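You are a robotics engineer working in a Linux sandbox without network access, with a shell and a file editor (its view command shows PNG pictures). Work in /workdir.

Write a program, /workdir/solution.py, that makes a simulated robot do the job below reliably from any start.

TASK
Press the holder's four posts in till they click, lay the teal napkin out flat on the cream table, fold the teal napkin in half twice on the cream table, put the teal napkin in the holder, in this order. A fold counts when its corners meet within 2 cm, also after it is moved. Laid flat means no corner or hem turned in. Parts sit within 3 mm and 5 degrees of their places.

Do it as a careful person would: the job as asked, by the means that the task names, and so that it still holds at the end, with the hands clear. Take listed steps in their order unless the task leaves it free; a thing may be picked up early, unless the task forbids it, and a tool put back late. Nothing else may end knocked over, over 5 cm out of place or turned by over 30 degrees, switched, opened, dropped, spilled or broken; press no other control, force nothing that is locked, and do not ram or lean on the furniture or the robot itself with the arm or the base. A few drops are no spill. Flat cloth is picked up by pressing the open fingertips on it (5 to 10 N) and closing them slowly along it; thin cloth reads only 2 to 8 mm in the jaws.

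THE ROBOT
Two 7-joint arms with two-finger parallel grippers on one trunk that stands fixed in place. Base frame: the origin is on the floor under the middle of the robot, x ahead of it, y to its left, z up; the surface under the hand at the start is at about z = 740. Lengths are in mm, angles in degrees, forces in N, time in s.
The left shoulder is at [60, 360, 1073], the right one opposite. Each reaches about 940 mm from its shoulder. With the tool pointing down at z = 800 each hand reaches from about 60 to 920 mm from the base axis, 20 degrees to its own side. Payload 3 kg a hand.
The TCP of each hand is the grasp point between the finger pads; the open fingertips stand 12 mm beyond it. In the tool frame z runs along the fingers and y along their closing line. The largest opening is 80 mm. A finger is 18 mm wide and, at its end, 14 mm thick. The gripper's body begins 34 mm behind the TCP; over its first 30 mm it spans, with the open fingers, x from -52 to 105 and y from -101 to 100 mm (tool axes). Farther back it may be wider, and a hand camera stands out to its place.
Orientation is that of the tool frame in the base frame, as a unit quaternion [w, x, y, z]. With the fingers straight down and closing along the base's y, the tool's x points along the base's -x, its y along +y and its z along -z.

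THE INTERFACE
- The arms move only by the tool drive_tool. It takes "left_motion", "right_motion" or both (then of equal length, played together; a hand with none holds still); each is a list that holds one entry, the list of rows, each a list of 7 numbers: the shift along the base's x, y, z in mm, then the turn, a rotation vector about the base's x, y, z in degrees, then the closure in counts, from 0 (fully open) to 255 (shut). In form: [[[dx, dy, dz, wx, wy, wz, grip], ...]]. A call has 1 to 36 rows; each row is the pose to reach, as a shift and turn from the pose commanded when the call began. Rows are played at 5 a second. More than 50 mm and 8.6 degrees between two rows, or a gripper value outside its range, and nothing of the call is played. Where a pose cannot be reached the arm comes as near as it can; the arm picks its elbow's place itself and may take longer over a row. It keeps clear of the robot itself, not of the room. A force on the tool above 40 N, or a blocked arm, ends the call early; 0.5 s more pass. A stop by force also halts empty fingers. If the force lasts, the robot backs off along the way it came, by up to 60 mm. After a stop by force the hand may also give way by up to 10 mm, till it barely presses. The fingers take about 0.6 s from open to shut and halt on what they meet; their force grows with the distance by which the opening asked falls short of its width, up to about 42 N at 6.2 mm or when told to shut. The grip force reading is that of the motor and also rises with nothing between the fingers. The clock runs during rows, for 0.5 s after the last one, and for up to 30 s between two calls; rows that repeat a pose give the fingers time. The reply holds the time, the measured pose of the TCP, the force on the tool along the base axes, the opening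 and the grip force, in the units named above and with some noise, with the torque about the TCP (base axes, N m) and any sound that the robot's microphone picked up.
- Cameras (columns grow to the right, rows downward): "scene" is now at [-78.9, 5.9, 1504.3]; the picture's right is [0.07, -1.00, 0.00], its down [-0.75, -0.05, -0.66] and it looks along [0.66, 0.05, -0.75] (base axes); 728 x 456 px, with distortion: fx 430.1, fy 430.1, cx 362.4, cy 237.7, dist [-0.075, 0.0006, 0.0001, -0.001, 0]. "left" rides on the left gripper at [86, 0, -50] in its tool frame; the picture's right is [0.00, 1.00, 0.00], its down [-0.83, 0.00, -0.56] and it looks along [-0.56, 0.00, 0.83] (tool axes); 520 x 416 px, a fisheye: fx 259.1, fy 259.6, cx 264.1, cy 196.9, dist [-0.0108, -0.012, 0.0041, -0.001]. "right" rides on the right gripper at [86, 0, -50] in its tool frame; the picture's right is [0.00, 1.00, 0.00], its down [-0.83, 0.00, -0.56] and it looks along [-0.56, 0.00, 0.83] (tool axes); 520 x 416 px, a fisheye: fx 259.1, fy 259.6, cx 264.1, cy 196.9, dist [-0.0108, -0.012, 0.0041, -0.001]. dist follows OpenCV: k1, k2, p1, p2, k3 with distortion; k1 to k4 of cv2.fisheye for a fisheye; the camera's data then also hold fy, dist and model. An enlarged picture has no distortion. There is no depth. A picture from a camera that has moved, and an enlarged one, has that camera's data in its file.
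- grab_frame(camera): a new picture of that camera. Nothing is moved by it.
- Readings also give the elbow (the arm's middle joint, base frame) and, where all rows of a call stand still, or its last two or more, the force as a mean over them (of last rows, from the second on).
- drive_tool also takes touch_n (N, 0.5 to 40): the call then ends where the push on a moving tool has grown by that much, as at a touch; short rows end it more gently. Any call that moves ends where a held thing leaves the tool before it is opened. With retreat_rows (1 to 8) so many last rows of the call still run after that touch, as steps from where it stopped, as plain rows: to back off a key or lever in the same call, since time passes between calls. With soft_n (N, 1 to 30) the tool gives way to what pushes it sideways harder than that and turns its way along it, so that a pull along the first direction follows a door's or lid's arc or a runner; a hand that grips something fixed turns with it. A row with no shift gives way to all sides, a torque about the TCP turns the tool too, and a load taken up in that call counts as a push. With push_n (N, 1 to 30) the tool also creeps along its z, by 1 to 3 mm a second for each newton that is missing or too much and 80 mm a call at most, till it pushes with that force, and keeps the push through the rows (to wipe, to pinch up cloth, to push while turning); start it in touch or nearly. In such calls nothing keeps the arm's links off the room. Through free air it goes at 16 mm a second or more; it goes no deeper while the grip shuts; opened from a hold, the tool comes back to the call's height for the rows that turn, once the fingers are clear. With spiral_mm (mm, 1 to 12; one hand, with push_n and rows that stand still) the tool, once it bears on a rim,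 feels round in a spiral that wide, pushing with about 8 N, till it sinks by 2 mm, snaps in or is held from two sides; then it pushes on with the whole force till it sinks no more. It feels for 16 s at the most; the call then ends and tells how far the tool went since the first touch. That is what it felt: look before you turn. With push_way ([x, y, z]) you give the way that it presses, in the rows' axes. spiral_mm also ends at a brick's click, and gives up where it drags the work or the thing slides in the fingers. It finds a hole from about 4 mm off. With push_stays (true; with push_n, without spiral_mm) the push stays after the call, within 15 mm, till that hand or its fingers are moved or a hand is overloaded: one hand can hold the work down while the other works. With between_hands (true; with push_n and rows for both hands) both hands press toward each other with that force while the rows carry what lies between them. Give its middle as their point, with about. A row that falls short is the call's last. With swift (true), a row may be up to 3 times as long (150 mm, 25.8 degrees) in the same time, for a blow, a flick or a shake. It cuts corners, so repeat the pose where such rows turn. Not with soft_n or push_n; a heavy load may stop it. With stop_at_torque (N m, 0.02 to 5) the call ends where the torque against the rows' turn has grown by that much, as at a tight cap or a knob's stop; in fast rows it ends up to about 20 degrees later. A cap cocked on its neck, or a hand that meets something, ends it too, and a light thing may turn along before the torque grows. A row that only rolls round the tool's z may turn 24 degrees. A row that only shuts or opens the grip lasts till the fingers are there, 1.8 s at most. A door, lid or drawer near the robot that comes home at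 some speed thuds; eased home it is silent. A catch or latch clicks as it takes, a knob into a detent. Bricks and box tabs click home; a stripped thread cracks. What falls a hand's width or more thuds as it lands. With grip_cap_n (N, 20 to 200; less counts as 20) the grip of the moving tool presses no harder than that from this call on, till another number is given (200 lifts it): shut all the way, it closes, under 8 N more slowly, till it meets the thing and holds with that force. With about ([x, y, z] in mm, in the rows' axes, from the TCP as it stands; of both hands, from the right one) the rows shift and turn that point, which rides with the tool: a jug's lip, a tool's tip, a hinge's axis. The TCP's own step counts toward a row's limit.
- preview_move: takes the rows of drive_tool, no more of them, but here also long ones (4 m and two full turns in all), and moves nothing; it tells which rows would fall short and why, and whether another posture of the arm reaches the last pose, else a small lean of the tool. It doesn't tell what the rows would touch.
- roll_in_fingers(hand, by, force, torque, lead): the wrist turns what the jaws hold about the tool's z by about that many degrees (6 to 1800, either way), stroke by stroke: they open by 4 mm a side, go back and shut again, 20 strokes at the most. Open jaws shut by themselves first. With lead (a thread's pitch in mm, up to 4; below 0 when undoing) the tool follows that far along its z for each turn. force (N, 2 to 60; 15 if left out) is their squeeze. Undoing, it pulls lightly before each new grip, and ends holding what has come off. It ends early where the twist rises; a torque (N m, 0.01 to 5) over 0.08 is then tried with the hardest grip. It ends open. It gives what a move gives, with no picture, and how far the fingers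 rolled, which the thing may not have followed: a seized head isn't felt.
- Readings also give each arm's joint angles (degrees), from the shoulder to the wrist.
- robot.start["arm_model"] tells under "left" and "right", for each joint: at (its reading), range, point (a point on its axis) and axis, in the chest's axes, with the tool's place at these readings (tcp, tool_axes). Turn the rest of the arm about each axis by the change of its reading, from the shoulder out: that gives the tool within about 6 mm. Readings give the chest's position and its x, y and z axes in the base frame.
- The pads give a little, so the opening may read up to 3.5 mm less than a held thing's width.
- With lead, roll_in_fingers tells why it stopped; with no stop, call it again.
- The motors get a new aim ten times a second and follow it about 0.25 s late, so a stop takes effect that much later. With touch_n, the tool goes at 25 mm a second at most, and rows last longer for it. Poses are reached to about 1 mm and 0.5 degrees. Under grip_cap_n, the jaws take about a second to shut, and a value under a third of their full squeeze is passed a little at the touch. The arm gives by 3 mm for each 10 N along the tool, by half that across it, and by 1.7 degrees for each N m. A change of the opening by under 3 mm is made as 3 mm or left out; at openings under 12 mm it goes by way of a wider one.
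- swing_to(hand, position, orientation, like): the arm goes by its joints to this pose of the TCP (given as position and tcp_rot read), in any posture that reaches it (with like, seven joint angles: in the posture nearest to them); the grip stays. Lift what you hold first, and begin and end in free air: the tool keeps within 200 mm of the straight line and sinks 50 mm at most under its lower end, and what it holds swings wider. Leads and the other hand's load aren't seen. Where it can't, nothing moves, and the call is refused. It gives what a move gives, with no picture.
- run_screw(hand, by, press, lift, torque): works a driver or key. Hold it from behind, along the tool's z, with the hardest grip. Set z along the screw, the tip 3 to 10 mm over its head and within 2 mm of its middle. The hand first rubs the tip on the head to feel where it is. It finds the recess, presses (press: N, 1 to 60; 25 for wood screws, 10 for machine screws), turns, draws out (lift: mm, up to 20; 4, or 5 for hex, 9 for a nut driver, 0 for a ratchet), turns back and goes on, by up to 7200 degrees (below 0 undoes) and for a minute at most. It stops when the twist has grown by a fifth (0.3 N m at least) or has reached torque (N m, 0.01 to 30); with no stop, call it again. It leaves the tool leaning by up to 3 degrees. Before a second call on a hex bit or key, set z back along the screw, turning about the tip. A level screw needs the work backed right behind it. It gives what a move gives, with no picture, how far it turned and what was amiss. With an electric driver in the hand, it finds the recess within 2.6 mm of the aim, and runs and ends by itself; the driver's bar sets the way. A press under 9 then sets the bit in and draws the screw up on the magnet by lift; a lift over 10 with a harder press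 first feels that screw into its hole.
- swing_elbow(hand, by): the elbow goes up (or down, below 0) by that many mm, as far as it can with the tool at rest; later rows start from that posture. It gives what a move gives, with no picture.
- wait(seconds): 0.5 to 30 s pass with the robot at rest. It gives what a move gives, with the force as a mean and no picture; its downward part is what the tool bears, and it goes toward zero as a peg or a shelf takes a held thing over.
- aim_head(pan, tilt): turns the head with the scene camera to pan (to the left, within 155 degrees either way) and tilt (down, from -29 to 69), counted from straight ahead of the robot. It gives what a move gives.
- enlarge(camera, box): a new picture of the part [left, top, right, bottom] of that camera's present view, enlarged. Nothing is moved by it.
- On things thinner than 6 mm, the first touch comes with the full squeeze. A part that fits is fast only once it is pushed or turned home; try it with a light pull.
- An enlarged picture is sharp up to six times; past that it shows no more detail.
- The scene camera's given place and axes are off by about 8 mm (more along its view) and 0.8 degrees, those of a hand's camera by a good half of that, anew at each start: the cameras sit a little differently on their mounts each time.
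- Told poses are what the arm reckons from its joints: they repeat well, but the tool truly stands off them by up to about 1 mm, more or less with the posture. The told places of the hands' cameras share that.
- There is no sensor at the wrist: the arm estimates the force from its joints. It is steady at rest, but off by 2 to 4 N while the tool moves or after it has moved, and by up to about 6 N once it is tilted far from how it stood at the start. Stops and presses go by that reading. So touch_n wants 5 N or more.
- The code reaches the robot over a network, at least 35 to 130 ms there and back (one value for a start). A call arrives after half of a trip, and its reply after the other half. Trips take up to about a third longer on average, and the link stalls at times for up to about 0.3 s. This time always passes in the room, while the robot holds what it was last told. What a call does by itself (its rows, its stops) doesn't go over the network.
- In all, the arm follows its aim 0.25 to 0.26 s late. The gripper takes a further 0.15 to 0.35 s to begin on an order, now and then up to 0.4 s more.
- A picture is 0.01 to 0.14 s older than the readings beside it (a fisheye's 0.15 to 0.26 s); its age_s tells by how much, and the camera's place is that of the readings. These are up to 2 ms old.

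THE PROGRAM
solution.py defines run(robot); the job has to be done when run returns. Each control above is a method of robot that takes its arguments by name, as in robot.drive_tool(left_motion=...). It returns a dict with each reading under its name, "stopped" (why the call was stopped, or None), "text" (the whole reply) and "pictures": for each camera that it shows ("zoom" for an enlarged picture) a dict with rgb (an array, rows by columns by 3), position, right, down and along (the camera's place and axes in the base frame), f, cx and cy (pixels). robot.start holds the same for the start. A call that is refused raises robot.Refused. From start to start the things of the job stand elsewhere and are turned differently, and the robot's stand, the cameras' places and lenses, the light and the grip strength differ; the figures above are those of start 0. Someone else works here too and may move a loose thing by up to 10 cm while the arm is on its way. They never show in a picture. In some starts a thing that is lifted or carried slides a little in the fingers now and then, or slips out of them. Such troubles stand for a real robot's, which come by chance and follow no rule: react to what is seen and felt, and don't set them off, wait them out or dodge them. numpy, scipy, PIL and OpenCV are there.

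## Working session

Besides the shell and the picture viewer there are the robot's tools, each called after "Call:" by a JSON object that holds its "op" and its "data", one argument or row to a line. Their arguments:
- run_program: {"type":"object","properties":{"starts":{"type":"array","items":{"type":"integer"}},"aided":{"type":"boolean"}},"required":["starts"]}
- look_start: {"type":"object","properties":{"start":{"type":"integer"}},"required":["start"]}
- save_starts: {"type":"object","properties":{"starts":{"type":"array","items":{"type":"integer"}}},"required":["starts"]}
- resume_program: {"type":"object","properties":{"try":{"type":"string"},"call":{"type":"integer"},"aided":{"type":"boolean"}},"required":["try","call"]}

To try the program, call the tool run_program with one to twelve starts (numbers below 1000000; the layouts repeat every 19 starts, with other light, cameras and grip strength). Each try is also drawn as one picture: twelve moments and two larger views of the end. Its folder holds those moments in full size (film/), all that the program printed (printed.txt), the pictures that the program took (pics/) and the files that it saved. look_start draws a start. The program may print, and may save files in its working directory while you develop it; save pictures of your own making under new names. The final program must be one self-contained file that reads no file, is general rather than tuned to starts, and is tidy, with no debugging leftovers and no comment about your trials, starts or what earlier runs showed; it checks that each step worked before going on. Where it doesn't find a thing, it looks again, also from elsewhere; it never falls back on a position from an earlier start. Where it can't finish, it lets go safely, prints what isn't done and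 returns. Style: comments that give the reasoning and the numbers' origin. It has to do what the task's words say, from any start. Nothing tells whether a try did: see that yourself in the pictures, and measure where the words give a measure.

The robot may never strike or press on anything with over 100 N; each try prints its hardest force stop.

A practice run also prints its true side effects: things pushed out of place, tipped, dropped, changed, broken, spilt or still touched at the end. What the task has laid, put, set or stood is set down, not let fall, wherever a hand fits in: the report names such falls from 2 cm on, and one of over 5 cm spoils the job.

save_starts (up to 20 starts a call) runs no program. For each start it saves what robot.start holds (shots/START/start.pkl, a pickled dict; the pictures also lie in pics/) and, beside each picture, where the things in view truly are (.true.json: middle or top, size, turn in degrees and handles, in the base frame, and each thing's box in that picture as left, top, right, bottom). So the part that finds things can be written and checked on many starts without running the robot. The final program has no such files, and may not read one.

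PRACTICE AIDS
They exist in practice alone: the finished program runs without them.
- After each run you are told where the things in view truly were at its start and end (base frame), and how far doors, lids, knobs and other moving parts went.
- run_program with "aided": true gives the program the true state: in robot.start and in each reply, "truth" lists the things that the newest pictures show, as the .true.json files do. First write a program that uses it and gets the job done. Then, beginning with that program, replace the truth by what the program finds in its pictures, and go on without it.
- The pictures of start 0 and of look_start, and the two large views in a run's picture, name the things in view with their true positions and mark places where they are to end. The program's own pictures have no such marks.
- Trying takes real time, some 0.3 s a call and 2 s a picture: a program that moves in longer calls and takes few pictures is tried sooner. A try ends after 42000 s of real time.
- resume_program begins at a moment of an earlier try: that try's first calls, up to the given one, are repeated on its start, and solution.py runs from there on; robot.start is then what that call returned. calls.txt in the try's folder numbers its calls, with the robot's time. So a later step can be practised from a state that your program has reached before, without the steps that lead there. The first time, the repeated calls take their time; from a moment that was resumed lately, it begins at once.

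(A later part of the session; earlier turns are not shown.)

```bash
cd /workdir/src; PYTHONPATH=/tmp python3 - <<'E'
from ed import F
f=F('f_cloth.py')
f.between("    def untwist(self):","    def hover(",'''    def untwist(self):
        """Rows twist the left arm bit by bit, which would send its elbow to the wall; False if it stays twisted."""
        if "left" in self.pinches and self.rig.now["left_joint angles"][2] < -8:
            self.room.untwist(9.0)
        return abs(self.rig.now["left_joint angles"][2]) < 70

''')
f.between("            ways.append(next((way for way in options if all(","        return [dict(zip(HANDS, poses)) for poses in zip(*ways)]",'''            options = (way for way in options
                       if all(self.room.clear(hand, pose, GLIDE_JAWS) and wrist_bend(hand, pose) > 22 for pose in way))
            ways.append(max(options, default=[], key=lambda way: min(
                STEADY_REACH, *(dist(wrist_of(hand, pose)[:2], SHOULDER[hand][:2]) for pose in way))))
''')
f.rep("GLIDE_GAP, GLIDE_JAWS,","STEADY_REACH = 355.0        # with its wrist closer to the shoulder, an arm judders as it pushes\nGLIDE_GAP, GLIDE_JAWS,")
f.between("        self.press(GLIDE_PUSH, HANDS)\n        self.rig.follow({hand: [poses[hand].at_height",'        log("  glide"','''        for _ in range(4):      # a judder ends the call; it goes on from the next stop
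            self.press(GLIDE_PUSH, HANDS)
            self.rig.follow({hand: [poses[hand].at_height(pose.p[2]) for poses in way[1:]] for hand, pose in self.poses().items()},
                            speed=55, rest=2, push_n=GLIDE_PUSH, push_way=STRAIGHT_DOWN)
            way = way[np.argmin([dist(poses["left"].p, self.rig.pose("left").p) for poses in way]):]
            if len(way) == 1:
                break
''').save()
g=F('g_napkin.py')
g.rep("""hands.carry(lift(Hold(hands.poses())), 200):
            hands.untwist()
""","""hands.carry(lift(Hold(hands.poses())), 200) and hands.untwist():
""").rep("""hands.carry(lift(Hold(hands.poses())), 180):
                hands.untwist()
""","""hands.carry(lift(Hold(hands.poses())), 180) and hands.untwist():
""").save()
E
cd ..; cat > /tmp/fl.py <<'E'
import sys; sys.path.insert(0,'/tmp')
from off import m
from ld import load
import cv2,numpy as np,re
ims=[]
for spec in sys.argv[2:]:
    r,a,b=spec.split(':'); D=load(r); L=open(f'/workdir/runs/{r}/log.txt').read().splitlines(); last=None; n=0
    for i,l in enumerate(L):
        if l.startswith('SEE'): last=D[int(re.search(r'#(\d+)',l)[1])]
        if l.startswith(' move'):
            n+=1
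            if not int(a)<=n<=int(b): continue
            v=m.View(last['picture'],last['mount']); C=np.array(last['truth']['own_corners']); ch=m.Chart(np.array(last['truth']['centre']),260.,2.)
            im=(255*(v.sample(ch.grid(742))[...,::-1]/255.)**.7).astype(np.uint8).copy()
            for k,c in enumerate(C): p=tuple(ch.cells(c).astype(int)); cv2.circle(im,p,2,(0,255,255),-1); cv2.putText(im,str(k),p,0,.45,(0,255,255),1)
            for x,y in re.findall(r'array\(\[\s*(-?\d+),\s*(-?\d+)\]',l): cv2.circle(im,tuple(ch.cells([int(x),int(y)]).astype(int)),6,(0,0,255),1)
            h=next((q for q in L[i+1:i+12] if 'hang' in q or 'SEE' in q),''); cv2.putText(im,' '.join(l.split()[1:3])+(' g'+h.split()[1] if 'hang' in h else ' X'),(2,12),0,.45,(255,255,255),1); ims.append(im)
c=int(sys.argv[1]); ims+=[ims[0]*0]*(-len(ims)%c)
cv2.imwrite('/workdir/v/a.png',np.vstack([np.hstack(ims[i:i+c]) for i in range(0,len(ims),c)]))
E
python3 src/build.py z0.py; python3 /tmp/fl.py 6 157_start106:1:17 157_start101:2:8
```

```text
2735 lines
```

View /workdir/v/a.png

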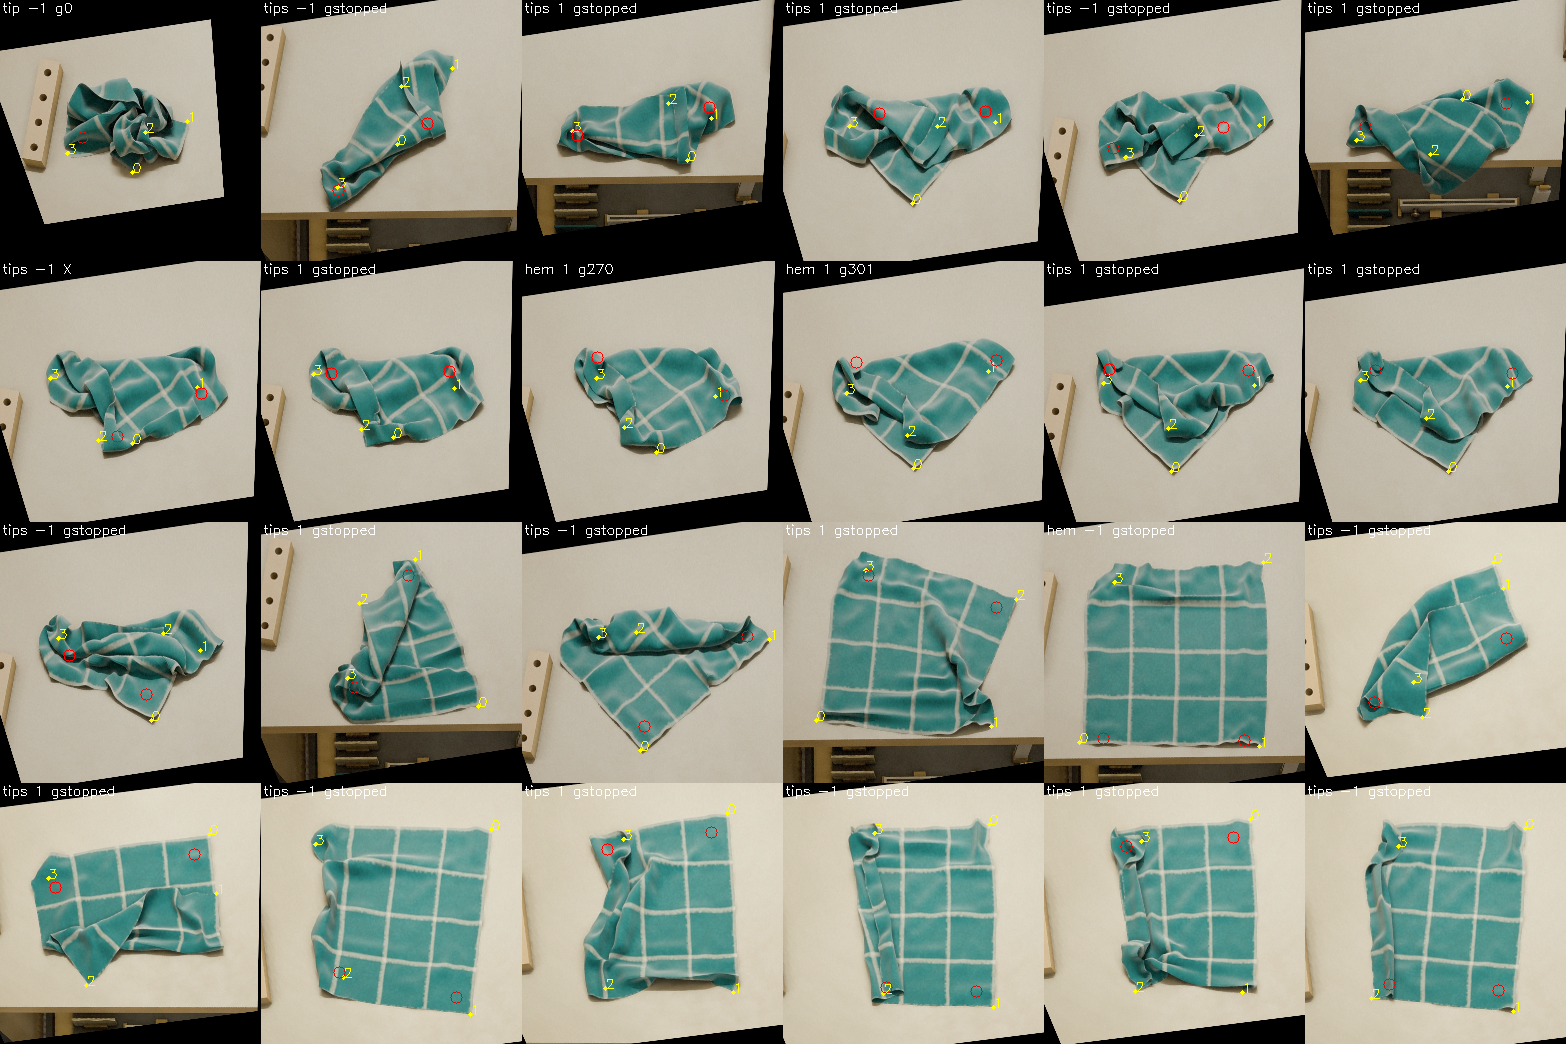

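```bash
cd /workdir; cat > /tmp/st.py <<'E'
import glob,re
for r in sorted(glob.glob('runs/15[137]_*')):
    seq=[];last=None
    for l in open(r+'/log.txt'):
        if l.startswith('SEE'): last=(int(re.search(r'area (\d+)',l)[1]),float(re.search(r'fill (\S+)',l)[1]))
        elif l.startswith(' move'): seq.append('%d%s%s'%(last[0],'*' if last[1]>.8 else '',{'tip':'a','tips':'b','hem':'H'}[l.split()[1]]))
        elif l.startswith('FLAT'): seq.append('|')
    print(r[14:],' '.join(seq))
E
python3 /tmp/st.py
```

```text
72 29b 30a 60b 81b 120*H |
73 24a 36b 42b 123*H | 59*b 122*H | 57*b 90b 118*H
74 25a 48H 46b 127*H |
75 25a 25a 58b 90*H | 40b 31b 34a 48b 59b 113*H 126*H 125*H
76 23b 48b 72b 89H 119*H |
77 24a 42b 54H 51b 56*H 125*H |
78 25a 39H 55*b 55b 112*b 124*H 110*H 127*H
79 23a 49b 99b 113*H | 39b 75b 100*H 102*b 106*b 99*b 101*b 37b 32H 43b 64b 87*b 89*b
80 25a 40b 50b 51b 114*b 124*H 128*H |
81 24a 24a 35b 41b 45b 46H 45b 60b 25a 39b 37b 50b 59b 59b 52b 94H
82 25a 48b 46b 73H | 61*b 49*b 49b 115*H | 23a 36b 33b 34b
83 
84 20a 37b 53b 101*b 101*b 108*b 99*b 106*b 127*H | 17a 24a 28a 46H 68b 75b
85 24a 53b 83*b 125*H | 20a 26a 23a 49b 87*H |
86 26a 41b 50b 47b 121*H |
87 28a 58b 60H 59b 119*H |
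88 26a 44b 41b 88b 98*H | 24a 30b 82H | 57*a 58b 59b
89 22a 37b 72b 111*H 125*H 124*H | 59*b 57*b 124*H |
90 23b 37b 70a 56b 72b 125*H 43b 83H | 56*b 40b 85*H |
91 29b 30b 31b 53b 92*b 103*b 103*b 100*b 89*b 96*b 121*H 123*H |
92 25a 30b 36b 63*b 64b 29a 25b 39H 45b 51H 124*H 108*H | 17a 23a
93 25a 31b 89H 87b 85b 112*H 124*H | 20a 38b 50b 54b 61b 69b
94 25a 36b 52b 97H | 21a 40b 46b 82*b 83*b 80b 126*H |
95 24b 56b 80H 112*H | 55*H 55*b 38b 55b 48b 103*b 117*H
100 25a 38b 66b 119*H 122*H 126*H | 24a 43b
101 25a 52b 74b 110*b 86*b 89*b 81*b 102*b 118*H | 24a 31b
102 25b 38b 93H | 18a 22a 25a 45b 64b 101*H 109*H 109*H 118*H
103 21a 32b 60b 75H 74H 96b 124*H 126*H | 19a 28a 62b 75b
104 24a 43b 69b 118*H | 19a 22a 43b 43H 62b 119*H |
105 25a 35b 50b 52b 53b 86*b 93*b 118*H | 25a 25a 42b 35b 86b 88*b 78H 78H 78H 78b 77b 78H 78b
106 28a 34b 35b 45b 43b 36b 46b 45b 46H 50H 48b 48b 42b 53b 61b 102*b 121*H
107 26a 50b 71*b 128*H | 24a 41b 46b 97b 90*b 119*b 120*H
96 24a 42H 46b 112*H | 54*b 46*b 53b 40*b 117*b 127*H |
97 25a 38b 94*H 126*H | 21a 39b 52*H 110*H
98 24a 53b 96*b 120*H | 22a 40b 33b 42b 125*H 124*H
99 24a 34b 43*b 53b 70b 72b 51b 99*b 124*H 126*H | 23a 29b 40b
```

```bash
cd /workdir/src; PYTHONPATH=/tmp python3 - <<'E'
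from ed import F
g=F('g_napkin.py')
g.rep("""        grip = None
        for _ in range(40):""","""        grip, narrow = None, 0
        for _ in range(40):""")
g.rep("""            for _, grip, pinches, way in self.moves(outline):
""","""            # A side that is rolled in only drops open when the napkin hangs from the other one; that is turned to the front.
            narrow = narrow + 1 if outline.fill > 0.8 and 0.6 < outline.area / TEAL_AREA < 0.84 else 0
            if narrow == 2:
                way = 1 if sum(tip.out[1] for tip in outline.tips if tip.true) > 0 else -1
                outline, narrow = self.turn(outline, way) or self.see(), 0
            for _, grip, pinches, way in self.moves(outline):
""")
g.rep("top_view(self, outline, \"loaded\")","stack_views(self, outline)").save()
E
cat >> zdev.py <<'E'
def stack_views(n,outline):
    room=n.room; rig=n.rig; a=wrap(room.holder[2],90); c=placed((-92,95),(*room.holder[:2],a))
    for tag,h,yaw,back,z in (('stack_top','right',a,10,900),('stack_left','left',a-90-30,-10,850)):
        room.travel(h,Pose(at(c+back*heading(yaw),z),yaw),rest=2); v=room.look(h); keep(room,tag,v,h)
        px=v.project(np.array([at(c+[dx,dy],760) for dx in(-55,55) for dy in(-55,55)])); box=np.r_[np.maximum(px.min(0),0),np.minimum(px.max(0),v.size-1)]
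        try: keep(room,tag+'_zoom',View(rig.note(rig.robot.enlarge(camera=h,box=[int(x) for x in box]))['pictures']['zoom'],rig.mount[h]),h)
        except rig.robot.Refused: log('zoom refused',box)
        room.park()
    top_view(n,outline,'loaded')
E
cat > z51.py <<'E'
H10=tuple((80-b,8,z,l) for b,z,l in DOUBLED_LAY)
TESTS='H10 H10'; AGAIN=True
E
cd ..; python3 src/build.py z51.py cap=1400; timeout 500 python3 /tmp/mock.py /tmp/m1.py 2>&1 | tail -5; sed -n '/^class Pose/,/def moved/p' src/a_core.py; grep -n "^ROLL_RANGE" src/a_core.py
```

```text
2753 lines
True
7.76983642578125
False
class Pose:
    """A tool pose: the TCP, a yaw about the vertical and a lean.

    At yaw 0 the hand camera looks along +x and the jaws close along y. The
    lean is a level vector: the fingers point that way by its length in degrees.
    Blending these numbers never winds the wrist the long way round.
    """

    def __init__(self, p, yaw=0.0, lean=(0.0, 0.0)):
        self.p, self.yaw, self.lean = np.array(p, float), float(yaw), np.array(lean, float)

    @property
    def rot(self):
        swing, turn = (cv2.Rodrigues(np.radians(v))[0] for v in ([self.lean[1], -self.lean[0], 0], [0, 0, self.yaw]))
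        return swing @ turn @ DOWN

    def moved(self, shift):
30:ROLL_RANGE = {"left": (-195.0, 105.0), "right": (-105.0, 195.0)}  # last joint, less 14 degrees
```

Call:
{"op": "run_program", "data": {
  "starts": [108,109,110,111,112,113,114,115,116,117,118,121],
  "aided": true
}}

```text
start 108: the program ran to its end; ended at 1401 s after 803 calls; force stops 0; side effects: nh napkin is still touched; picture: runs/158_start108/film.png
truly, at the start (base frame, mm): napkin holder middle [694.0, -195.0, 749.0], turned -16.0 degrees; beech post middle [601.0, 320.0, 778.0], turned -79.0 degrees; beech post middle [650.0, 330.0, 779.0], turned -79.0 degrees; beech post middle [699.0, 339.0, 778.0], turned -79.0 degrees; beech post middle [748.0, 349.0, 778.0], turned -79.0 degrees; teal napkin middle [655.0, 217.0, 766.0], its own corners [[589.0, 202.0, 741.0], [706.0, 115.0, 753.0], [639.0, 191.0, 812.0], [574.0, 306.0, 779.0]], 16% lying open; cream table top [770.0, 20.0, 740.0], turned -90.0 degrees; holder top [694.0, -195.0, 758.0], turned -16.0 degrees; drilled block middle [674.0, 335.0, 749.0], turned -79.0 degrees; drink can middle [698.0, -620.0, 968.0], turned -120.0 degrees; drink can ring pull middle [703.0, -623.0, 1024.0], turned to -0.0 degrees (shut 0.0, open 100.0)
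truly, at the end (base frame, mm): napkin holder middle [760.0, -332.0, 749.0], turned 4.0 degrees; beech post middle [881.0, -323.0, 779.0], turned 62.0 degrees; beech post middle [751.0, -210.0, 779.0], turned -98.0 degrees; beech post middle [638.0, -340.0, 779.0], turned -114.0 degrees; teal napkin middle [545.0, 83.0, 736.0], its own corners [[727.0, -101.0, 741.0], [721.0, 245.0, 741.0], [420.0, 270.0, 679.0], [425.0, -84.0, 684.0]], 79% lying open; cream table top [770.0, 20.0, 740.0], turned -90.0 degrees; holder top [760.0, -332.0, 758.0], turned 4.0 degrees; drilled block middle [671.0, 350.0, 749.0], turned -86.0 degrees
truly, parts that move: drink can ring pull turns from 0 (shut) to 100 (open) degrees: -0 at the start, -0 to -0 on the way, -0 at the end

start 109: the program ran to its end; ended at 1402 s after 768 calls; force stops 0; side effects: none; picture: runs/158_start109/film.png
truly, at the start (base frame, mm): napkin holder middle [519.0, -75.0, 749.0], turned 15.0 degrees; beech post middle [467.0, 458.0, 778.0], turned -89.0 degrees; beech post middle [517.0, 459.0, 778.0], turned -89.0 degrees; beech post middle [567.0, 461.0, 778.0], turned -89.0 degrees; beech post middle [617.0, 462.0, 778.0], turned -89.0 degrees; teal napkin middle [459.0, 200.0, 767.0], its own corners [[388.0, 167.0, 745.0], [512.0, 99.0, 741.0], [444.0, 160.0, 820.0], [405.0, 347.0, 741.0]], 17% lying open; cream table top [620.0, 70.0, 740.0], turned -90.0 degrees; holder top [519.0, -75.0, 758.0], turned 15.0 degrees; drilled block middle [542.0, 460.0, 749.0], turned -89.0 degrees
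truly, at the end (base frame, mm): napkin holder middle [745.0, -284.0, 749.0], turned -1.0 degrees; beech post middle [748.0, -162.0, 779.0], turned -144.0 degrees; beech post middle [623.0, -281.0, 779.0], turned -161.0 degrees; beech post middle [867.0, -287.0, 779.0], turned 128.0 degrees; beech post middle [742.0, -406.0, 779.0], turned -156.0 degrees; teal napkin middle [490.0, 249.0, 757.0], its own corners [[457.0, 325.0, 741.0], [442.0, 255.0, 743.0], [388.0, 234.0, 746.0], [506.0, 157.0, 741.0]], 17% lying open; cream table top [620.0, 70.0, 740.0], turned -90.0 degrees; holder top [745.0, -284.0, 758.0], turned -1.0 degrees; drink can ring pull middle [553.0, -573.0, 1024.0], turned to -0.0 degrees (shut 0.0, open 100.0); drink can middle [548.0, -570.0, 968.0], turned -120.0 degrees
truly, parts that move: drink can ring pull turns from 0 (shut) to 100 (open) degrees: -0 at the start, -0 to -0 on the way, -0 at the end

start 110: the program ran to its end; ended at 1401 s after 766 calls; force stops 0; side effects: none; picture: runs/158_start110/film.png
truly, at the start (base frame, mm): napkin holder middle [468.0, -175.0, 749.0], turned -46.0 degrees; beech post middle [492.0, 334.0, 778.0], turned -92.0 degrees; beech post middle [542.0, 333.0, 778.0], turned -92.0 degrees; beech post middle [592.0, 331.0, 778.0], turned -92.0 degrees; beech post middle [641.0, 330.0, 778.0], turned -92.0 degrees; teal napkin middle [533.0, 186.0, 760.0], its own corners [[474.0, 135.0, 746.0], [595.0, 81.0, 748.0], [514.0, 290.0, 769.0], [414.0, 277.0, 741.0]], 23% lying open; cream table top [570.0, 20.0, 740.0], turned -90.0 degrees; holder top [468.0, -175.0, 758.0], turned -46.0 degrees; drilled block middle [567.0, 332.0, 749.0], turned -92.0 degrees
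truly, at the end (base frame, mm): napkin holder middle [754.0, -336.0, 749.0], turned -89.0 degrees; beech post middle [757.0, -458.0, 779.0], turned 177.0 degrees; beech post middle [751.0, -214.0, 779.0], turned 173.0 degrees; beech post middle [876.0, -333.0, 779.0], turned -174.0 degrees; beech post middle [632.0, -339.0, 779.0], turned 165.0 degrees; teal napkin middle [609.0, 79.0, 742.0], its own corners [[423.0, 265.0, 745.0], [423.0, -103.0, 741.0], [784.0, -108.0, 741.0], [793.0, 263.0, 741.0]], 98% lying open; cream table top [570.0, 20.0, 740.0], turned -90.0 degrees; holder top [754.0, -336.0, 758.0], turned -89.0 degrees; drink can ring pull middle [503.0, -623.0, 1024.0], turned to -0.0 degrees (shut 0.0, open 100.0); drink can middle [498.0, -620.0, 968.0], turned -120.0 degrees
truly, parts that move: drink can ring pull turns from 0 (shut) to 100 (open) degrees: -0 at the start, -0 to -0 on the way, -0 at the end

start 111: the program ran to its end; ended at 1403 s after 889 calls; force stops 1, the hardest at 49 N; side effects: none; picture: runs/158_start111/film.png
truly, at the start (base frame, mm): napkin holder middle [546.0, -122.0, 749.0], turned -94.0 degrees; beech post middle [317.0, 365.0, 778.0], turned -98.0 degrees; beech post middle [366.0, 359.0, 778.0], turned -98.0 degrees; beech post middle [416.0, 352.0, 778.0], turned -98.0 degrees; beech post middle [466.0, 345.0, 778.0], turned -98.0 degrees; teal napkin middle [467.0, 211.0, 762.0], its own corners [[387.0, 223.0, 741.0], [462.0, 109.0, 742.0], [444.0, 225.0, 805.0], [435.0, 329.0, 744.0]], 18% lying open; cream table top [570.0, 20.0, 740.0], turned -90.0 degrees; holder top [546.0, -122.0, 758.0], turned -94.0 degrees; drilled block middle [391.0, 355.0, 749.0], turned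 -98.0 degrees
truly, at the end (base frame, mm): napkin holder middle [753.0, -325.0, 749.0], turned -86.0 degrees; beech post middle [763.0, -446.0, 779.0], turned 136.0 degrees; beech post middle [875.0, -315.0, 779.0], turned 113.0 degrees; beech post middle [632.0, -334.0, 779.0], turned -135.0 degrees; beech post middle [744.0, -203.0, 779.0], turned -119.0 degrees; teal napkin middle [591.0, 101.0, 742.0], its own corners [[384.0, 69.0, 741.0], [393.0, 67.0, 742.0], [704.0, 275.0, 741.0], [689.0, 285.0, 741.0]], 51% lying open; cream table top [570.0, 20.0, 740.0], turned -90.0 degrees; holder top [753.0, -325.0, 758.0], turned -86.0 degrees
truly, parts that move: drink can ring pull turns from 0 (shut) to 100 (open) degrees: -0 at the start, -0 to -0 on the way, -0 at the end

start 112: the program ran to its end; ended at 1401 s after 836 calls; force stops 0; side effects: none; picture: runs/158_start112/film.png
truly, at the start (base frame, mm): napkin holder middle [789.0, -148.0, 749.0], turned -139.0 degrees; beech post middle [634.0, 333.0, 778.0], turned -59.0 degrees; beech post middle [677.0, 359.0, 778.0], turned -59.0 degrees; beech post middle [720.0, 385.0, 778.0], turned -59.0 degrees; beech post middle [763.0, 411.0, 778.0], turned -59.0 degrees; teal napkin middle [638.0, 154.0, 761.0], its own corners [[578.0, 133.0, 741.0], [674.0, 39.0, 742.0], [628.0, 227.0, 783.0], [602.0, 303.0, 741.0]], 20% lying open; cream table top [770.0, 20.0, 740.0], turned -90.0 degrees; holder top [789.0, -148.0, 758.0], turned -139.0 degrees; drilled block middle [699.0, 372.0, 749.0], turned -59.0 degrees; drink can ring pull middle [703.0, -623.0, 1024.0], turned to -0.0 degrees (shut 0.0, open 100.0)
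truly, at the end (base frame, mm): napkin holder middle [751.0, -331.0, 749.0], turned -180.0 degrees; beech post middle [750.0, -209.0, 779.0], turned -160.0 degrees; teal napkin middle [614.0, 100.0, 742.0], its own corners [[783.0, 293.0, 741.0], [769.0, -60.0, 741.0], [475.0, -87.0, 741.0], [486.0, 263.0, 741.0]], 86% lying open; cream table top [770.0, 20.0, 740.0], turned -90.0 degrees; drilled block middle [699.0, 372.0, 749.0], turned -59.0 degrees
truly, parts that move: drink can ring pull turns from 0 (shut) to 100 (open) degrees: -0 at the start, -0 to -0 on the way, -0 at the end

start 113: the program ran to its end; ended at 1405 s after 845 calls; force stops 0; side effects: none; picture: runs/158_start113/film.png
truly, at the start (base frame, mm): napkin holder middle [729.0, -228.0, 749.0], turned 179.0 degrees; beech post middle [601.0, 374.0, 778.0], turned -81.0 degrees; beech post middle [650.0, 382.0, 778.0], turned -81.0 degrees; beech post middle [700.0, 389.0, 778.0], turned -81.0 degrees; beech post middle [749.0, 397.0, 778.0], turned -81.0 degrees; teal napkin middle [659.0, 144.0, 759.0], its own corners [[580.0, 145.0, 752.0], [627.0, 26.0, 741.0], [686.0, 213.0, 778.0], [682.0, 274.0, 741.0]], 21% lying open; cream table top [770.0, 20.0, 740.0], turned -90.0 degrees; holder top [729.0, -228.0, 758.0], turned 179.0 degrees; drilled block middle [675.0, 385.0, 749.0], turned -81.0 degrees
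truly, at the end (base frame, mm): napkin holder middle [745.0, -332.0, 749.0], turned 178.0 degrees; beech post middle [867.0, -337.0, 779.0], turned 121.0 degrees; beech post middle [623.0, -327.0, 779.0], turned -130.0 degrees; beech post middle [750.0, -210.0, 779.0], turned -114.0 degrees; beech post middle [740.0, -454.0, 779.0], turned 107.0 degrees; teal napkin middle [628.0, 82.0, 741.0], its own corners [[816.0, -98.0, 741.0], [444.0, -102.0, 741.0], [439.0, 267.0, 741.0], [810.0, 269.0, 741.0]], 97% lying open; cream table top [770.0, 20.0, 740.0], turned -90.0 degrees; holder top [745.0, -332.0, 758.0], turned 178.0 degrees
truly, parts that move: drink can ring pull turns from 0 (shut) to 100 (open) degrees: -0 at the start, -0 to -0 on the way, -0 at the end

start 114: the program ran to its end; ended at 1401 s after 908 calls; force stops 6, the hardest at 58 N; side effects: nh napkin is still touched; picture: runs/158_start114/film.png
truly, at the start (base frame, mm): napkin holder middle [604.0, -82.0, 749.0], turned -96.0 degrees; beech post middle [518.0, 465.0, 778.0], turned -97.0 degrees; beech post middle [568.0, 459.0, 778.0], turned -97.0 degrees; beech post middle [617.0, 452.0, 778.0], turned -97.0 degrees; beech post middle [667.0, 446.0, 778.0], turned -97.0 degrees; teal napkin middle [692.0, 213.0, 761.0], its own corners [[635.0, 243.0, 756.0], [653.0, 93.0, 747.0], [706.0, 264.0, 787.0], [718.0, 358.0, 741.0]], 20% lying open; cream table top [720.0, 70.0, 740.0], turned -90.0 degrees; holder top [604.0, -82.0, 758.0], turned -96.0 degrees; drilled block middle [592.0, 456.0, 749.0], turned -97.0 degrees
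truly, at the end (base frame, mm): napkin holder middle [746.0, -284.0, 749.0], turned -92.0 degrees; beech post middle [868.0, -289.0, 779.0], turned -126.0 degrees; beech post middle [624.0, -280.0, 779.0], turned 130.0 degrees; beech post middle [750.0, -162.0, 779.0], turned -153.0 degrees; teal napkin middle [619.0, 129.0, 742.0], its own corners [[822.0, -35.0, 741.0], [761.0, 299.0, 741.0], [434.0, 299.0, 741.0], [481.0, -27.0, 770.0]], 93% lying open; cream table top [720.0, 70.0, 740.0], turned -90.0 degrees; holder top [746.0, -284.0, 758.0], turned -92.0 degrees; drilled block middle [591.0, 453.0, 749.0], turned -97.0 degrees
truly, parts that move: drink can ring pull turns from 0 (shut) to 100 (open) degrees: -0 at the start, -0 to -0 on the way, -0 at the end

start 115: the program ran to its end; ended at 1400 s after 873 calls; force stops 0; side effects: none; picture: runs/158_start115/film.png
truly, at the start (base frame, mm): napkin holder middle [653.0, -169.0, 749.0], turned 137.0 degrees; beech post middle [431.0, 416.0, 778.0], turned -102.0 degrees; beech post middle [480.0, 405.0, 778.0], turned -102.0 degrees; beech post middle [529.0, 394.0, 778.0], turned -102.0 degrees; beech post middle [578.0, 384.0, 778.0], turned -102.0 degrees; teal napkin middle [605.0, 169.0, 763.0], its own corners [[535.0, 127.0, 744.0], [669.0, 75.0, 741.0], [593.0, 183.0, 806.0], [507.0, 269.0, 741.0]], 19% lying open; cream table top [670.0, 20.0, 740.0], turned -90.0 degrees; holder top [653.0, -169.0, 758.0], turned 137.0 degrees; drilled block middle [505.0, 400.0, 749.0], turned -102.0 degrees
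truly, at the end (base frame, mm): napkin holder middle [746.0, -336.0, 749.0], turned 178.0 degrees; beech post middle [742.0, -458.0, 779.0], turned -111.0 degrees; beech post middle [750.0, -214.0, 779.0], turned -88.0 degrees; beech post middle [624.0, -332.0, 779.0], turned -89.0 degrees; teal napkin middle [607.0, 80.0, 741.0], its own corners [[422.0, 268.0, 742.0], [423.0, -105.0, 741.0], [789.0, -107.0, 741.0], [791.0, 264.0, 741.0]], 98% lying open; cream table top [670.0, 20.0, 740.0], turned -90.0 degrees; holder top [746.0, -336.0, 758.0], turned 178.0 degrees
truly, parts that move: drink can ring pull turns from 0 (shut) to 100 (open) degrees: -0 at the start, -0 to -0 on the way, -0 at the end

start 116: the program ran to its end; ended at 1401 s after 820 calls; force stops 2, the hardest at 48 N; side effects: nh napkin is still touched; picture: runs/158_start116/film.png
truly, at the start (base frame, mm): napkin holder middle [452.0, -187.0, 749.0], turned 17.0 degrees; beech post middle [478.0, 430.0, 778.0], turned -78.0 degrees; beech post middle [527.0, 440.0, 778.0], turned -78.0 degrees; beech post middle [576.0, 450.0, 778.0], turned -78.0 degrees; beech post middle [625.0, 460.0, 778.0], turned -78.0 degrees; teal napkin middle [498.0, 251.0, 762.0], its own corners [[417.0, 235.0, 749.0], [541.0, 153.0, 741.0], [486.0, 258.0, 794.0], [416.0, 355.0, 741.0]], 19% lying open; cream table top [570.0, 70.0, 740.0], turned -90.0 degrees; holder top [452.0, -187.0, 758.0], turned 17.0 degrees; drilled block middle [552.0, 445.0, 749.0], turned -78.0 degrees
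truly, at the end (base frame, mm): napkin holder middle [585.0, -205.0, 749.0], turned 32.0 degrees; beech post middle [520.0, -102.0, 779.0], turned 152.0 degrees; beech post middle [482.0, -271.0, 779.0], turned -133.0 degrees; beech post middle [688.0, -140.0, 779.0], turned -159.0 degrees; teal napkin middle [599.0, 128.0, 742.0], its own corners [[390.0, 100.0, 741.0], [702.0, 306.0, 741.0], [715.0, 294.0, 746.0], [404.0, 93.0, 747.0]], 52% lying open; cream table top [570.0, 70.0, 740.0], turned -90.0 degrees; holder top [585.0, -205.0, 758.0], turned 32.0 degrees; drilled block middle [550.0, 449.0, 749.0], turned -78.0 degrees
truly, parts that move: drink can ring pull turns from 0 (shut) to 100 (open) degrees: -0 at the start, -0 to -0 on the way, -0 at the end

start 117: the program ran to its end; ended at 1402 s after 834 calls; force stops 8, the hardest at 56 N; side effects: none; picture: runs/158_start117/film.png
truly, at the start (base frame, mm): napkin holder middle [489.0, -148.0, 749.0], turned 110.0 degrees; beech post middle [389.0, 413.0, 778.0], turned -105.0 degrees; beech post middle [438.0, 400.0, 778.0], turned -105.0 degrees; beech post middle [486.0, 388.0, 778.0], turned -105.0 degrees; beech post middle [534.0, 375.0, 778.0], turned -105.0 degrees; teal napkin middle [570.0, 209.0, 763.0], its own corners [[502.0, 184.0, 741.0], [620.0, 110.0, 742.0], [523.0, 212.0, 777.0], [482.0, 321.0, 741.0]], 18% lying open; cream table top [620.0, 70.0, 740.0], turned -90.0 degrees; holder top [489.0, -148.0, 758.0], turned 110.0 degrees; drilled block middle [462.0, 394.0, 749.0], turned -105.0 degrees
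truly, at the end (base frame, mm): napkin holder middle [748.0, -287.0, 749.0], turned 88.0 degrees; beech post middle [745.0, -409.0, 779.0], turned -167.0 degrees; beech post middle [752.0, -165.0, 779.0], turned -157.0 degrees; beech post middle [626.0, -284.0, 779.0], turned -172.0 degrees; beech post middle [870.0, -290.0, 779.0], turned -152.0 degrees; teal napkin middle [602.0, 121.0, 742.0], its own corners [[422.0, 302.0, 743.0], [790.0, 292.0, 741.0], [772.0, -69.0, 741.0], [409.0, -45.0, 741.0]], 94% lying open; cream table top [620.0, 70.0, 740.0], turned -90.0 degrees; holder top [748.0, -287.0, 758.0], turned 88.0 degrees
truly, parts that move: drink can ring pull turns from 0 (shut) to 100 (open) degrees: -0 at the start, -0 to -0 on the way, -0 at the end

start 118: the program ran to its end; ended at 1407 s after 809 calls; force stops 0; side effects: nh napkin is still touched; picture: runs/158_start118/film.png
truly, at the start (base frame, mm): napkin holder middle [570.0, -197.0, 749.0], turned -166.0 degrees; beech post middle [466.0, 343.0, 778.0], turned -87.0 degrees; beech post middle [516.0, 346.0, 778.0], turned -87.0 degrees; beech post middle [566.0, 348.0, 778.0], turned -87.0 degrees; beech post middle [616.0, 350.0, 778.0], turned -87.0 degrees; teal napkin middle [587.0, 186.0, 760.0], its own corners [[524.0, 158.0, 748.0], [614.0, 77.0, 743.0], [570.0, 203.0, 796.0], [543.0, 314.0, 743.0]], 19% lying open; cream table top [670.0, 20.0, 740.0], turned -90.0 degrees; holder top [570.0, -197.0, 758.0], turned -166.0 degrees; drilled block middle [541.0, 347.0, 749.0], turned -87.0 degrees
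truly, at the end (base frame, mm): napkin holder middle [752.0, -335.0, 749.0], turned 179.0 degrees; beech post middle [874.0, -337.0, 779.0], turned -146.0 degrees; beech post middle [754.0, -213.0, 779.0], turned 134.0 degrees; beech post middle [630.0, -333.0, 779.0], turned -160.0 degrees; teal napkin middle [549.0, 78.0, 746.0], its own corners [[471.0, -83.0, 745.0], [664.0, -48.0, 740.0], [661.0, 238.0, 766.0], [447.0, 231.0, 748.0]], 58% lying open; cream table top [670.0, 20.0, 740.0], turned -90.0 degrees; holder top [752.0, -335.0, 758.0], turned 179.0 degrees; drilled block middle [541.0, 346.0, 749.0], turned -88.0 degrees
truly, parts that move: drink can ring pull turns from 0 (shut) to 100 (open) degrees: -0 at the start, -0 to -0 on the way, -0 at the end

start 121: the program ran to its end; ended at 1403 s after 818 calls; force stops 0; side effects: nh napkin is still touched; picture: runs/158_start121/film.png
truly, at the start (base frame, mm): napkin holder middle [490.0, -12.0, 749.0], turned 87.0 degrees; beech post middle [468.0, 519.0, 778.0], turned -102.0 degrees; beech post middle [517.0, 509.0, 778.0], turned -102.0 degrees; beech post middle [566.0, 498.0, 778.0], turned -102.0 degrees; beech post middle [615.0, 488.0, 778.0], turned -102.0 degrees; teal napkin middle [484.0, 291.0, 764.0], its own corners [[411.0, 277.0, 741.0], [541.0, 198.0, 746.0], [450.0, 296.0, 812.0], [419.0, 423.0, 741.0]], 18% lying open; cream table top [570.0, 120.0, 740.0], turned -90.0 degrees; holder top [490.0, -12.0, 758.0], turned 87.0 degrees; drilled block middle [541.0, 503.0, 749.0], turned -102.0 degrees
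truly, at the end (base frame, mm): napkin holder middle [749.0, -238.0, 749.0], turned 92.0 degrees; beech post middle [627.0, -242.0, 779.0], turned -145.0 degrees; beech post middle [745.0, -116.0, 779.0], turned -127.0 degrees; beech post middle [871.0, -233.0, 779.0], turned 152.0 degrees; teal napkin middle [882.0, 173.0, 980.0], its own corners [[848.0, 8.0, 794.0], [876.0, 339.0, 829.0], [879.0, 307.0, 1109.0], [873.0, 21.0, 1106.0]], 11% lying open; cream table top [570.0, 120.0, 740.0], turned -90.0 degrees; holder top [749.0, -238.0, 758.0], turned 92.0 degrees
truly, parts that move: drink can ring pull turns from 0 (shut) to 100 (open) degrees: -0 at the start, -0 to -0 on the way, -0 at the end
```

```bash
cd /workdir; python3 /tmp/sm.py 158; python3 /tmp/flow.py 158 | cut -c1-220
```

```text
108 P494
109 P322
   FLAT 1051 F1 (-6,-375,0) (-19,-352,5) mf372 F1 (3,-7,1) (2,-8,1) mf9 w4.3 lb0.0 d:13 F2=13 H10:18 H10:19 d:21 L=21
110 P252
   FLAT 875 F1 (2,20,5) (-2,-11,1) mf6 w2.0 lb0.02
111 P717
   FLAT 1337 F1 (6,-7,1) (6,-16,0) mf6
112 P439
   FLAT 814 F1 (21,-27,1) (1,-22,1) mf14
113 P363
   FLAT 676 F1 (2,6,3) (-8,-5,1) mf17 w3.5 lb0.01 d:16 F2=15 H10:18 H10:18 d:19 L=18
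114 P469
   FLAT 841 F1 (15,-23,1) (-3,-5,1) mf11
115 P250
   FLAT 752 F1 (11,-5,4) (-23,-14,1) mf13 w2.6 lb0.27
116 P611
   FLAT 1299 F1 (8,-14,6) (4,-17,5) mf8
117 P240
   FLAT 663 F1 (-4,-369,0) (-26,367,5) mf362 F1 (4,-10,0) (2,-12,2) mf9 w3.4 lb0.0 d:23 F2=23 H10:40 H10:39 d:37 L=38
118 P320
   FLAT 823 F1 (1,-21,1) (0,12,1) mf12 w3.5 lb0.0 d:44 F2=45 H10:41 H10:43 d:44 L=45
121 P312
   FLAT 740 F1 (8,-4,1) (-8,-24,1) mf8
108 P494 1 2 2+ 2+ 2+ 2 tu sc H sc tu sc H sc tu sc t 1376
109 P322 2 2 2+ 2 H 2 2+ H sc H sc FLAT1051 EDGE? F1=371 (m372) F1=8 (m9) F2=13 L=21 1 t 1357
110 P252 2 1 1 2+ 2 2 2 2+ H H+ FLAT875 F1=20 (m6) 2+ H+ H H sc H t 1371
111 P717 1 2+ 2 2+ 2 tu sc H tu sc FLAT1337 F1=17 (m6) t 1398
112 P439 1 2 2+ 2 H+ sc FLAT814 F1=34 (m14) MIDDLE? MIDDLE? MIDDLE? 2+ 2+ 2 tu sc tu sc 2 tu t 1376
113 P363 1 1 2 H+ tu sc FLAT676 F1=9 (m17) F2=15 L=18 1 2 2+ 2 2+ sc H tu sc t 1399
114 P469 2+ 2 H+ sc tu sc FLAT841 F1=27 (m11) MIDDLE? MIDDLE? MIDDLE? H+ 2+ 2 tu tu sc tu sc H tu sc t 1390
115 P250 1 2 2+ 2 H+ tu tu sc H FLAT752 F1=26 (m13) H+ 2 tu sc H tu sc tu sc H t 1350
116 P611 1 2+ H+ H+ H 2+ sc H sc tu sc FLAT1299 F1=18 (m8) t 1390
117 P240 1 2 2+ sc H tu sc FLAT663 EDGE? F1=369 (m362) F1=12 (m9) F2=23 L=38 1 2+ 2 2+ sc H sc tu sc t 1366
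118 P320 1 2 2+ 2 tu sc H+ H FLAT823 F1=21 (m12) F2=45 L=45 1 1 2 2 2 H+ 2+ t 1387
121 P312 2 2 2+ 2 2+ H FLAT740 F1=25 (m8) MIDDLE? MIDDLE? MIDDLE? H+ 2 2+ H+ 2 2+ sc tu sc H t 1376
```

```bash
cd /workdir; python3 /tmp/dn.py 158; echo; for r in 112 114 121; do grep -B4 "no middle" runs/158_start$r/log.txt | head -5 | cut -c1-220; done; sed -i "s/runs\/15\[37\]_\*/runs\/158_*/" /tmp/hs.py; python3 /tmp/hs.py
```

```text
109 mid -179,-12 -182,-5 191,-6 193,-14
    down   s -168 -176 -173 -167  y   0   1   8  -4  z  -20  -21  -21  -22  max 13
    loose  s -162 -170 -167 -162  y   0   2   8  -4  z  -20  -21  -21  -22  max 13
    tight  s -162 -168 -167 -162  y   5   7  12   0  z  -21  -22  -23  -23  max 13
    H10    s -160 -167 -164 -167  y   7   8  16  -2  z  -22  -23  -23  -24  max 18
    H10    s -161 -168 -167 -167  y   5   7  17  -2  z  -21  -22  -23  -23  max 19
    hang   s  -20  -17  -15  -15  y  -2   0  12 -14  z -172 -179 -180 -181  max 26
    down   s -163 -168 -165 -167  y   5   7  18  -3  z  -21  -22  -23  -23  max 21
110 mid -179,-21 -177,-1 197,-1 195,-12
113 mid -185,-11 -183,-5 194,-3 186,-8
    down   s -159 -171 -171 -167  y   7   8  15   1  z  -15  -13  -22  -22  max 16
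    loose  s -156 -167 -166 -162  y   8   9  16   2  z  -14  -13  -22  -22  max 15
    tight  s -153 -163 -162 -159  y  14  16  22   8  z  -17  -15  -24  -24  max 14
    H10    s -155 -164 -162 -164  y  13  14  23   5  z  -18  -16  -25  -25  max 18
    H10    s -154 -164 -163 -163  y  14  15  24   6  z  -16  -16  -24  -24  max 18
    hang   s  -26  -27    0  -14  y   7   5  11  -8  z -168 -179 -180 -182  max 28
    down   s -152 -163 -162 -162  y  17  18  25   6  z  -18  -15  -25  -25  max 19
115 mid -173,-11 -184,-6 192,-1 169,-15
116 mid -181,-13 -189,0 185,-1 189,-18
117 mid -177,-11 -181,-1 193,0 195,-12
    down   s -155 -175 -174 -172  y  15   9  12  -1  z  -18  -15  -21  -22  max 23
    loose  s -149 -169 -168 -166  y  15  10  13   0  z  -18  -15  -21  -22  max 23
    tight  s -148 -171 -172 -170  y  16   9  11  -1  z  -17  -15  -20  -22  max 28
    H10    s -147 -173 -175 -177  y  19   5  11  -8  z  -21  -16  -22  -23  max 40
    H10    s -147 -174 -175 -177  y  19   4  12  -7  z  -20  -15  -21  -22  max 39
    hang   s  -19  -26  -15  -11  y  17   6  12  -7  z -155 -182 -184 -186  max 40
    down   s -149 -174 -175 -176  y  21   6  14  -5  z  -20  -15  -21  -22  max 37
118 mid -180,-22 -181,-2 194,-2 194,-14
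    down   s -165 -176 -172 -161  y -21  -2  23  22  z  -18  -20  -22  -22  max 44
    loose  s -159 -170 -166 -155  y -20  -1  24  23  z  -18  -18  -22  -22  max 44
    tight  s -162 -171 -167 -157  y -16   2  27  26  z  -18  -20  -22  -22  max 43
    H10    s -158 -170 -166 -161  y -16  -4  25  25  z  -21  -21  -24  -24  max 41
    H10    s -156 -171 -165 -160  y -16  -5  26  25  z  -21  -21  -23  -24  max 43
    hang   s  -25  -29  -24   -8  y -19  -7  27  18  z -168 -185 -180 -180  max 47
    down   s -158 -172 -166 -161  y -19  -7  25  23  z  -21  -21  -24  -24  max 44
    slid <[ 672.6 -337.8  792. ] yaw 7 lean [0. 0.]> <[ 638.5 -360.8  792. ] yaw -2 lean [0. 0.]> [-1.8  1.7 -0.5] [-0.05, 0.18, -0.13]
   holder [ 577.3 -255.3   31.1] 0.74 [62 62 67 62]
  slide: holder [ 577.3 -255.3   31.1] goal [ 578. -256.   30.] [([576.0, -257.0, 749.0], 0, -149.0)] t 923.1
SEE fetched #43 [674. 126.  33.] 381 187 fill 0.935 cell [0.0, 0.82, 0.95] area 66 C 4 | open 0.52 top 757 hems 34 354 22 374 diag 376 354 z [741 742 742 741] t 923
  no middle None
    slid <[ 664.3 -297.4  792. ] yaw 9 lean [0. 0.]> <[ 638.5 -312.8  792. ] yaw 3 lean [0. 0.]> [4.5 0.3 2.9] [0.34, 0.58, 0.18]
   holder [ 576.7 -208.2   31.8] 0.75 [62 63 67 66]
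  slide: holder [ 576.7 -208.2   31.8] goal [ 578. -208.   30.] [([575.0, -210.0, 749.0], 0, -58.0)] t 948.3
SEE fetched #44 [613. 102.  39.] 377 185 fill 0.942 cell [0.0, 0.82, 0.94] area 66 C 4 | open 0.51 top 756 hems 359 27 377 6 diag 374 362 z [742 742 741 741] t 948
  no middle None
    slid <[ 667.  -242.1  792. ] yaw 15 lean [0. 0.]> <[ 638.5 -260.8  792. ] yaw 7 lean [0. 0.]> [-2.4 -1.4 -1.7] [0.1, 0.21, 0.06]
   holder [ 577.3 -153.3   31.4] 0.75 [63 63 67 64]
  slide: holder [ 577.3 -153.3   31.4] goal [ 578. -156.   30.] [([576.0, -156.0, 749.0], 0, 121.0)] t 852.1
SEE fetched #46 [605. 153.  36.] 373 184 fill 0.928 cell [0.0, 0.46, 0.88] area 64 C 2 | open 0.5 top 759 hems 9 375 25 359 diag 367 368 z [742 741 741 742] t 852
  no middle None
158_start109 [624.  70.   0.] [ 580. -207.   30.] rear [  9. 332.] front [376. 394.] gap 4 block gap 117
158_start110 [572.  18.   0.] [ 583. -259.   31.] rear [  1. 349.] front [373. 381.] gap 21 block gap 46
158_start112 [772.  22.   0.] [ 577. -255.   31.] rear [100. 373.] front [454. 387.] gap 45 block gap -6
158_start113 [776.  22.   0.] [ 581. -250.   31.] rear [ 47. 351.] front [424. 361.] gap 23 block gap 73
158_start114 [724.  70.   0.] [ 577. -208.   32.] rear [ 11. 313.] front [367. 361.] gap -15 block gap 128
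158_start115 [676.  18.   0.] [ 578. -259.   31.] rear [ 47. 334.] front [409. 371.] gap 6 block gap 88
158_start116 [572.  70.   0.] [ 584. -205.   32.] rear [  8. 361.] front [378. 368.] gap 33 block gap 103
158_start117 [624.  66.   0.] [ 586. -209.   33.] rear [ 13. 333.] front [384. 366.] gap 5 block gap 45
158_start118 [672.  18.   0.] [ 585. -256.   33.] rear [ 30. 345.] front [403. 368.] gap 17 block gap 50
158_start121 [576. 122.   0.] [ 577. -153.   31.] rear [ -7. 323.] front [359. 352.] gap -5 block gap 130
```

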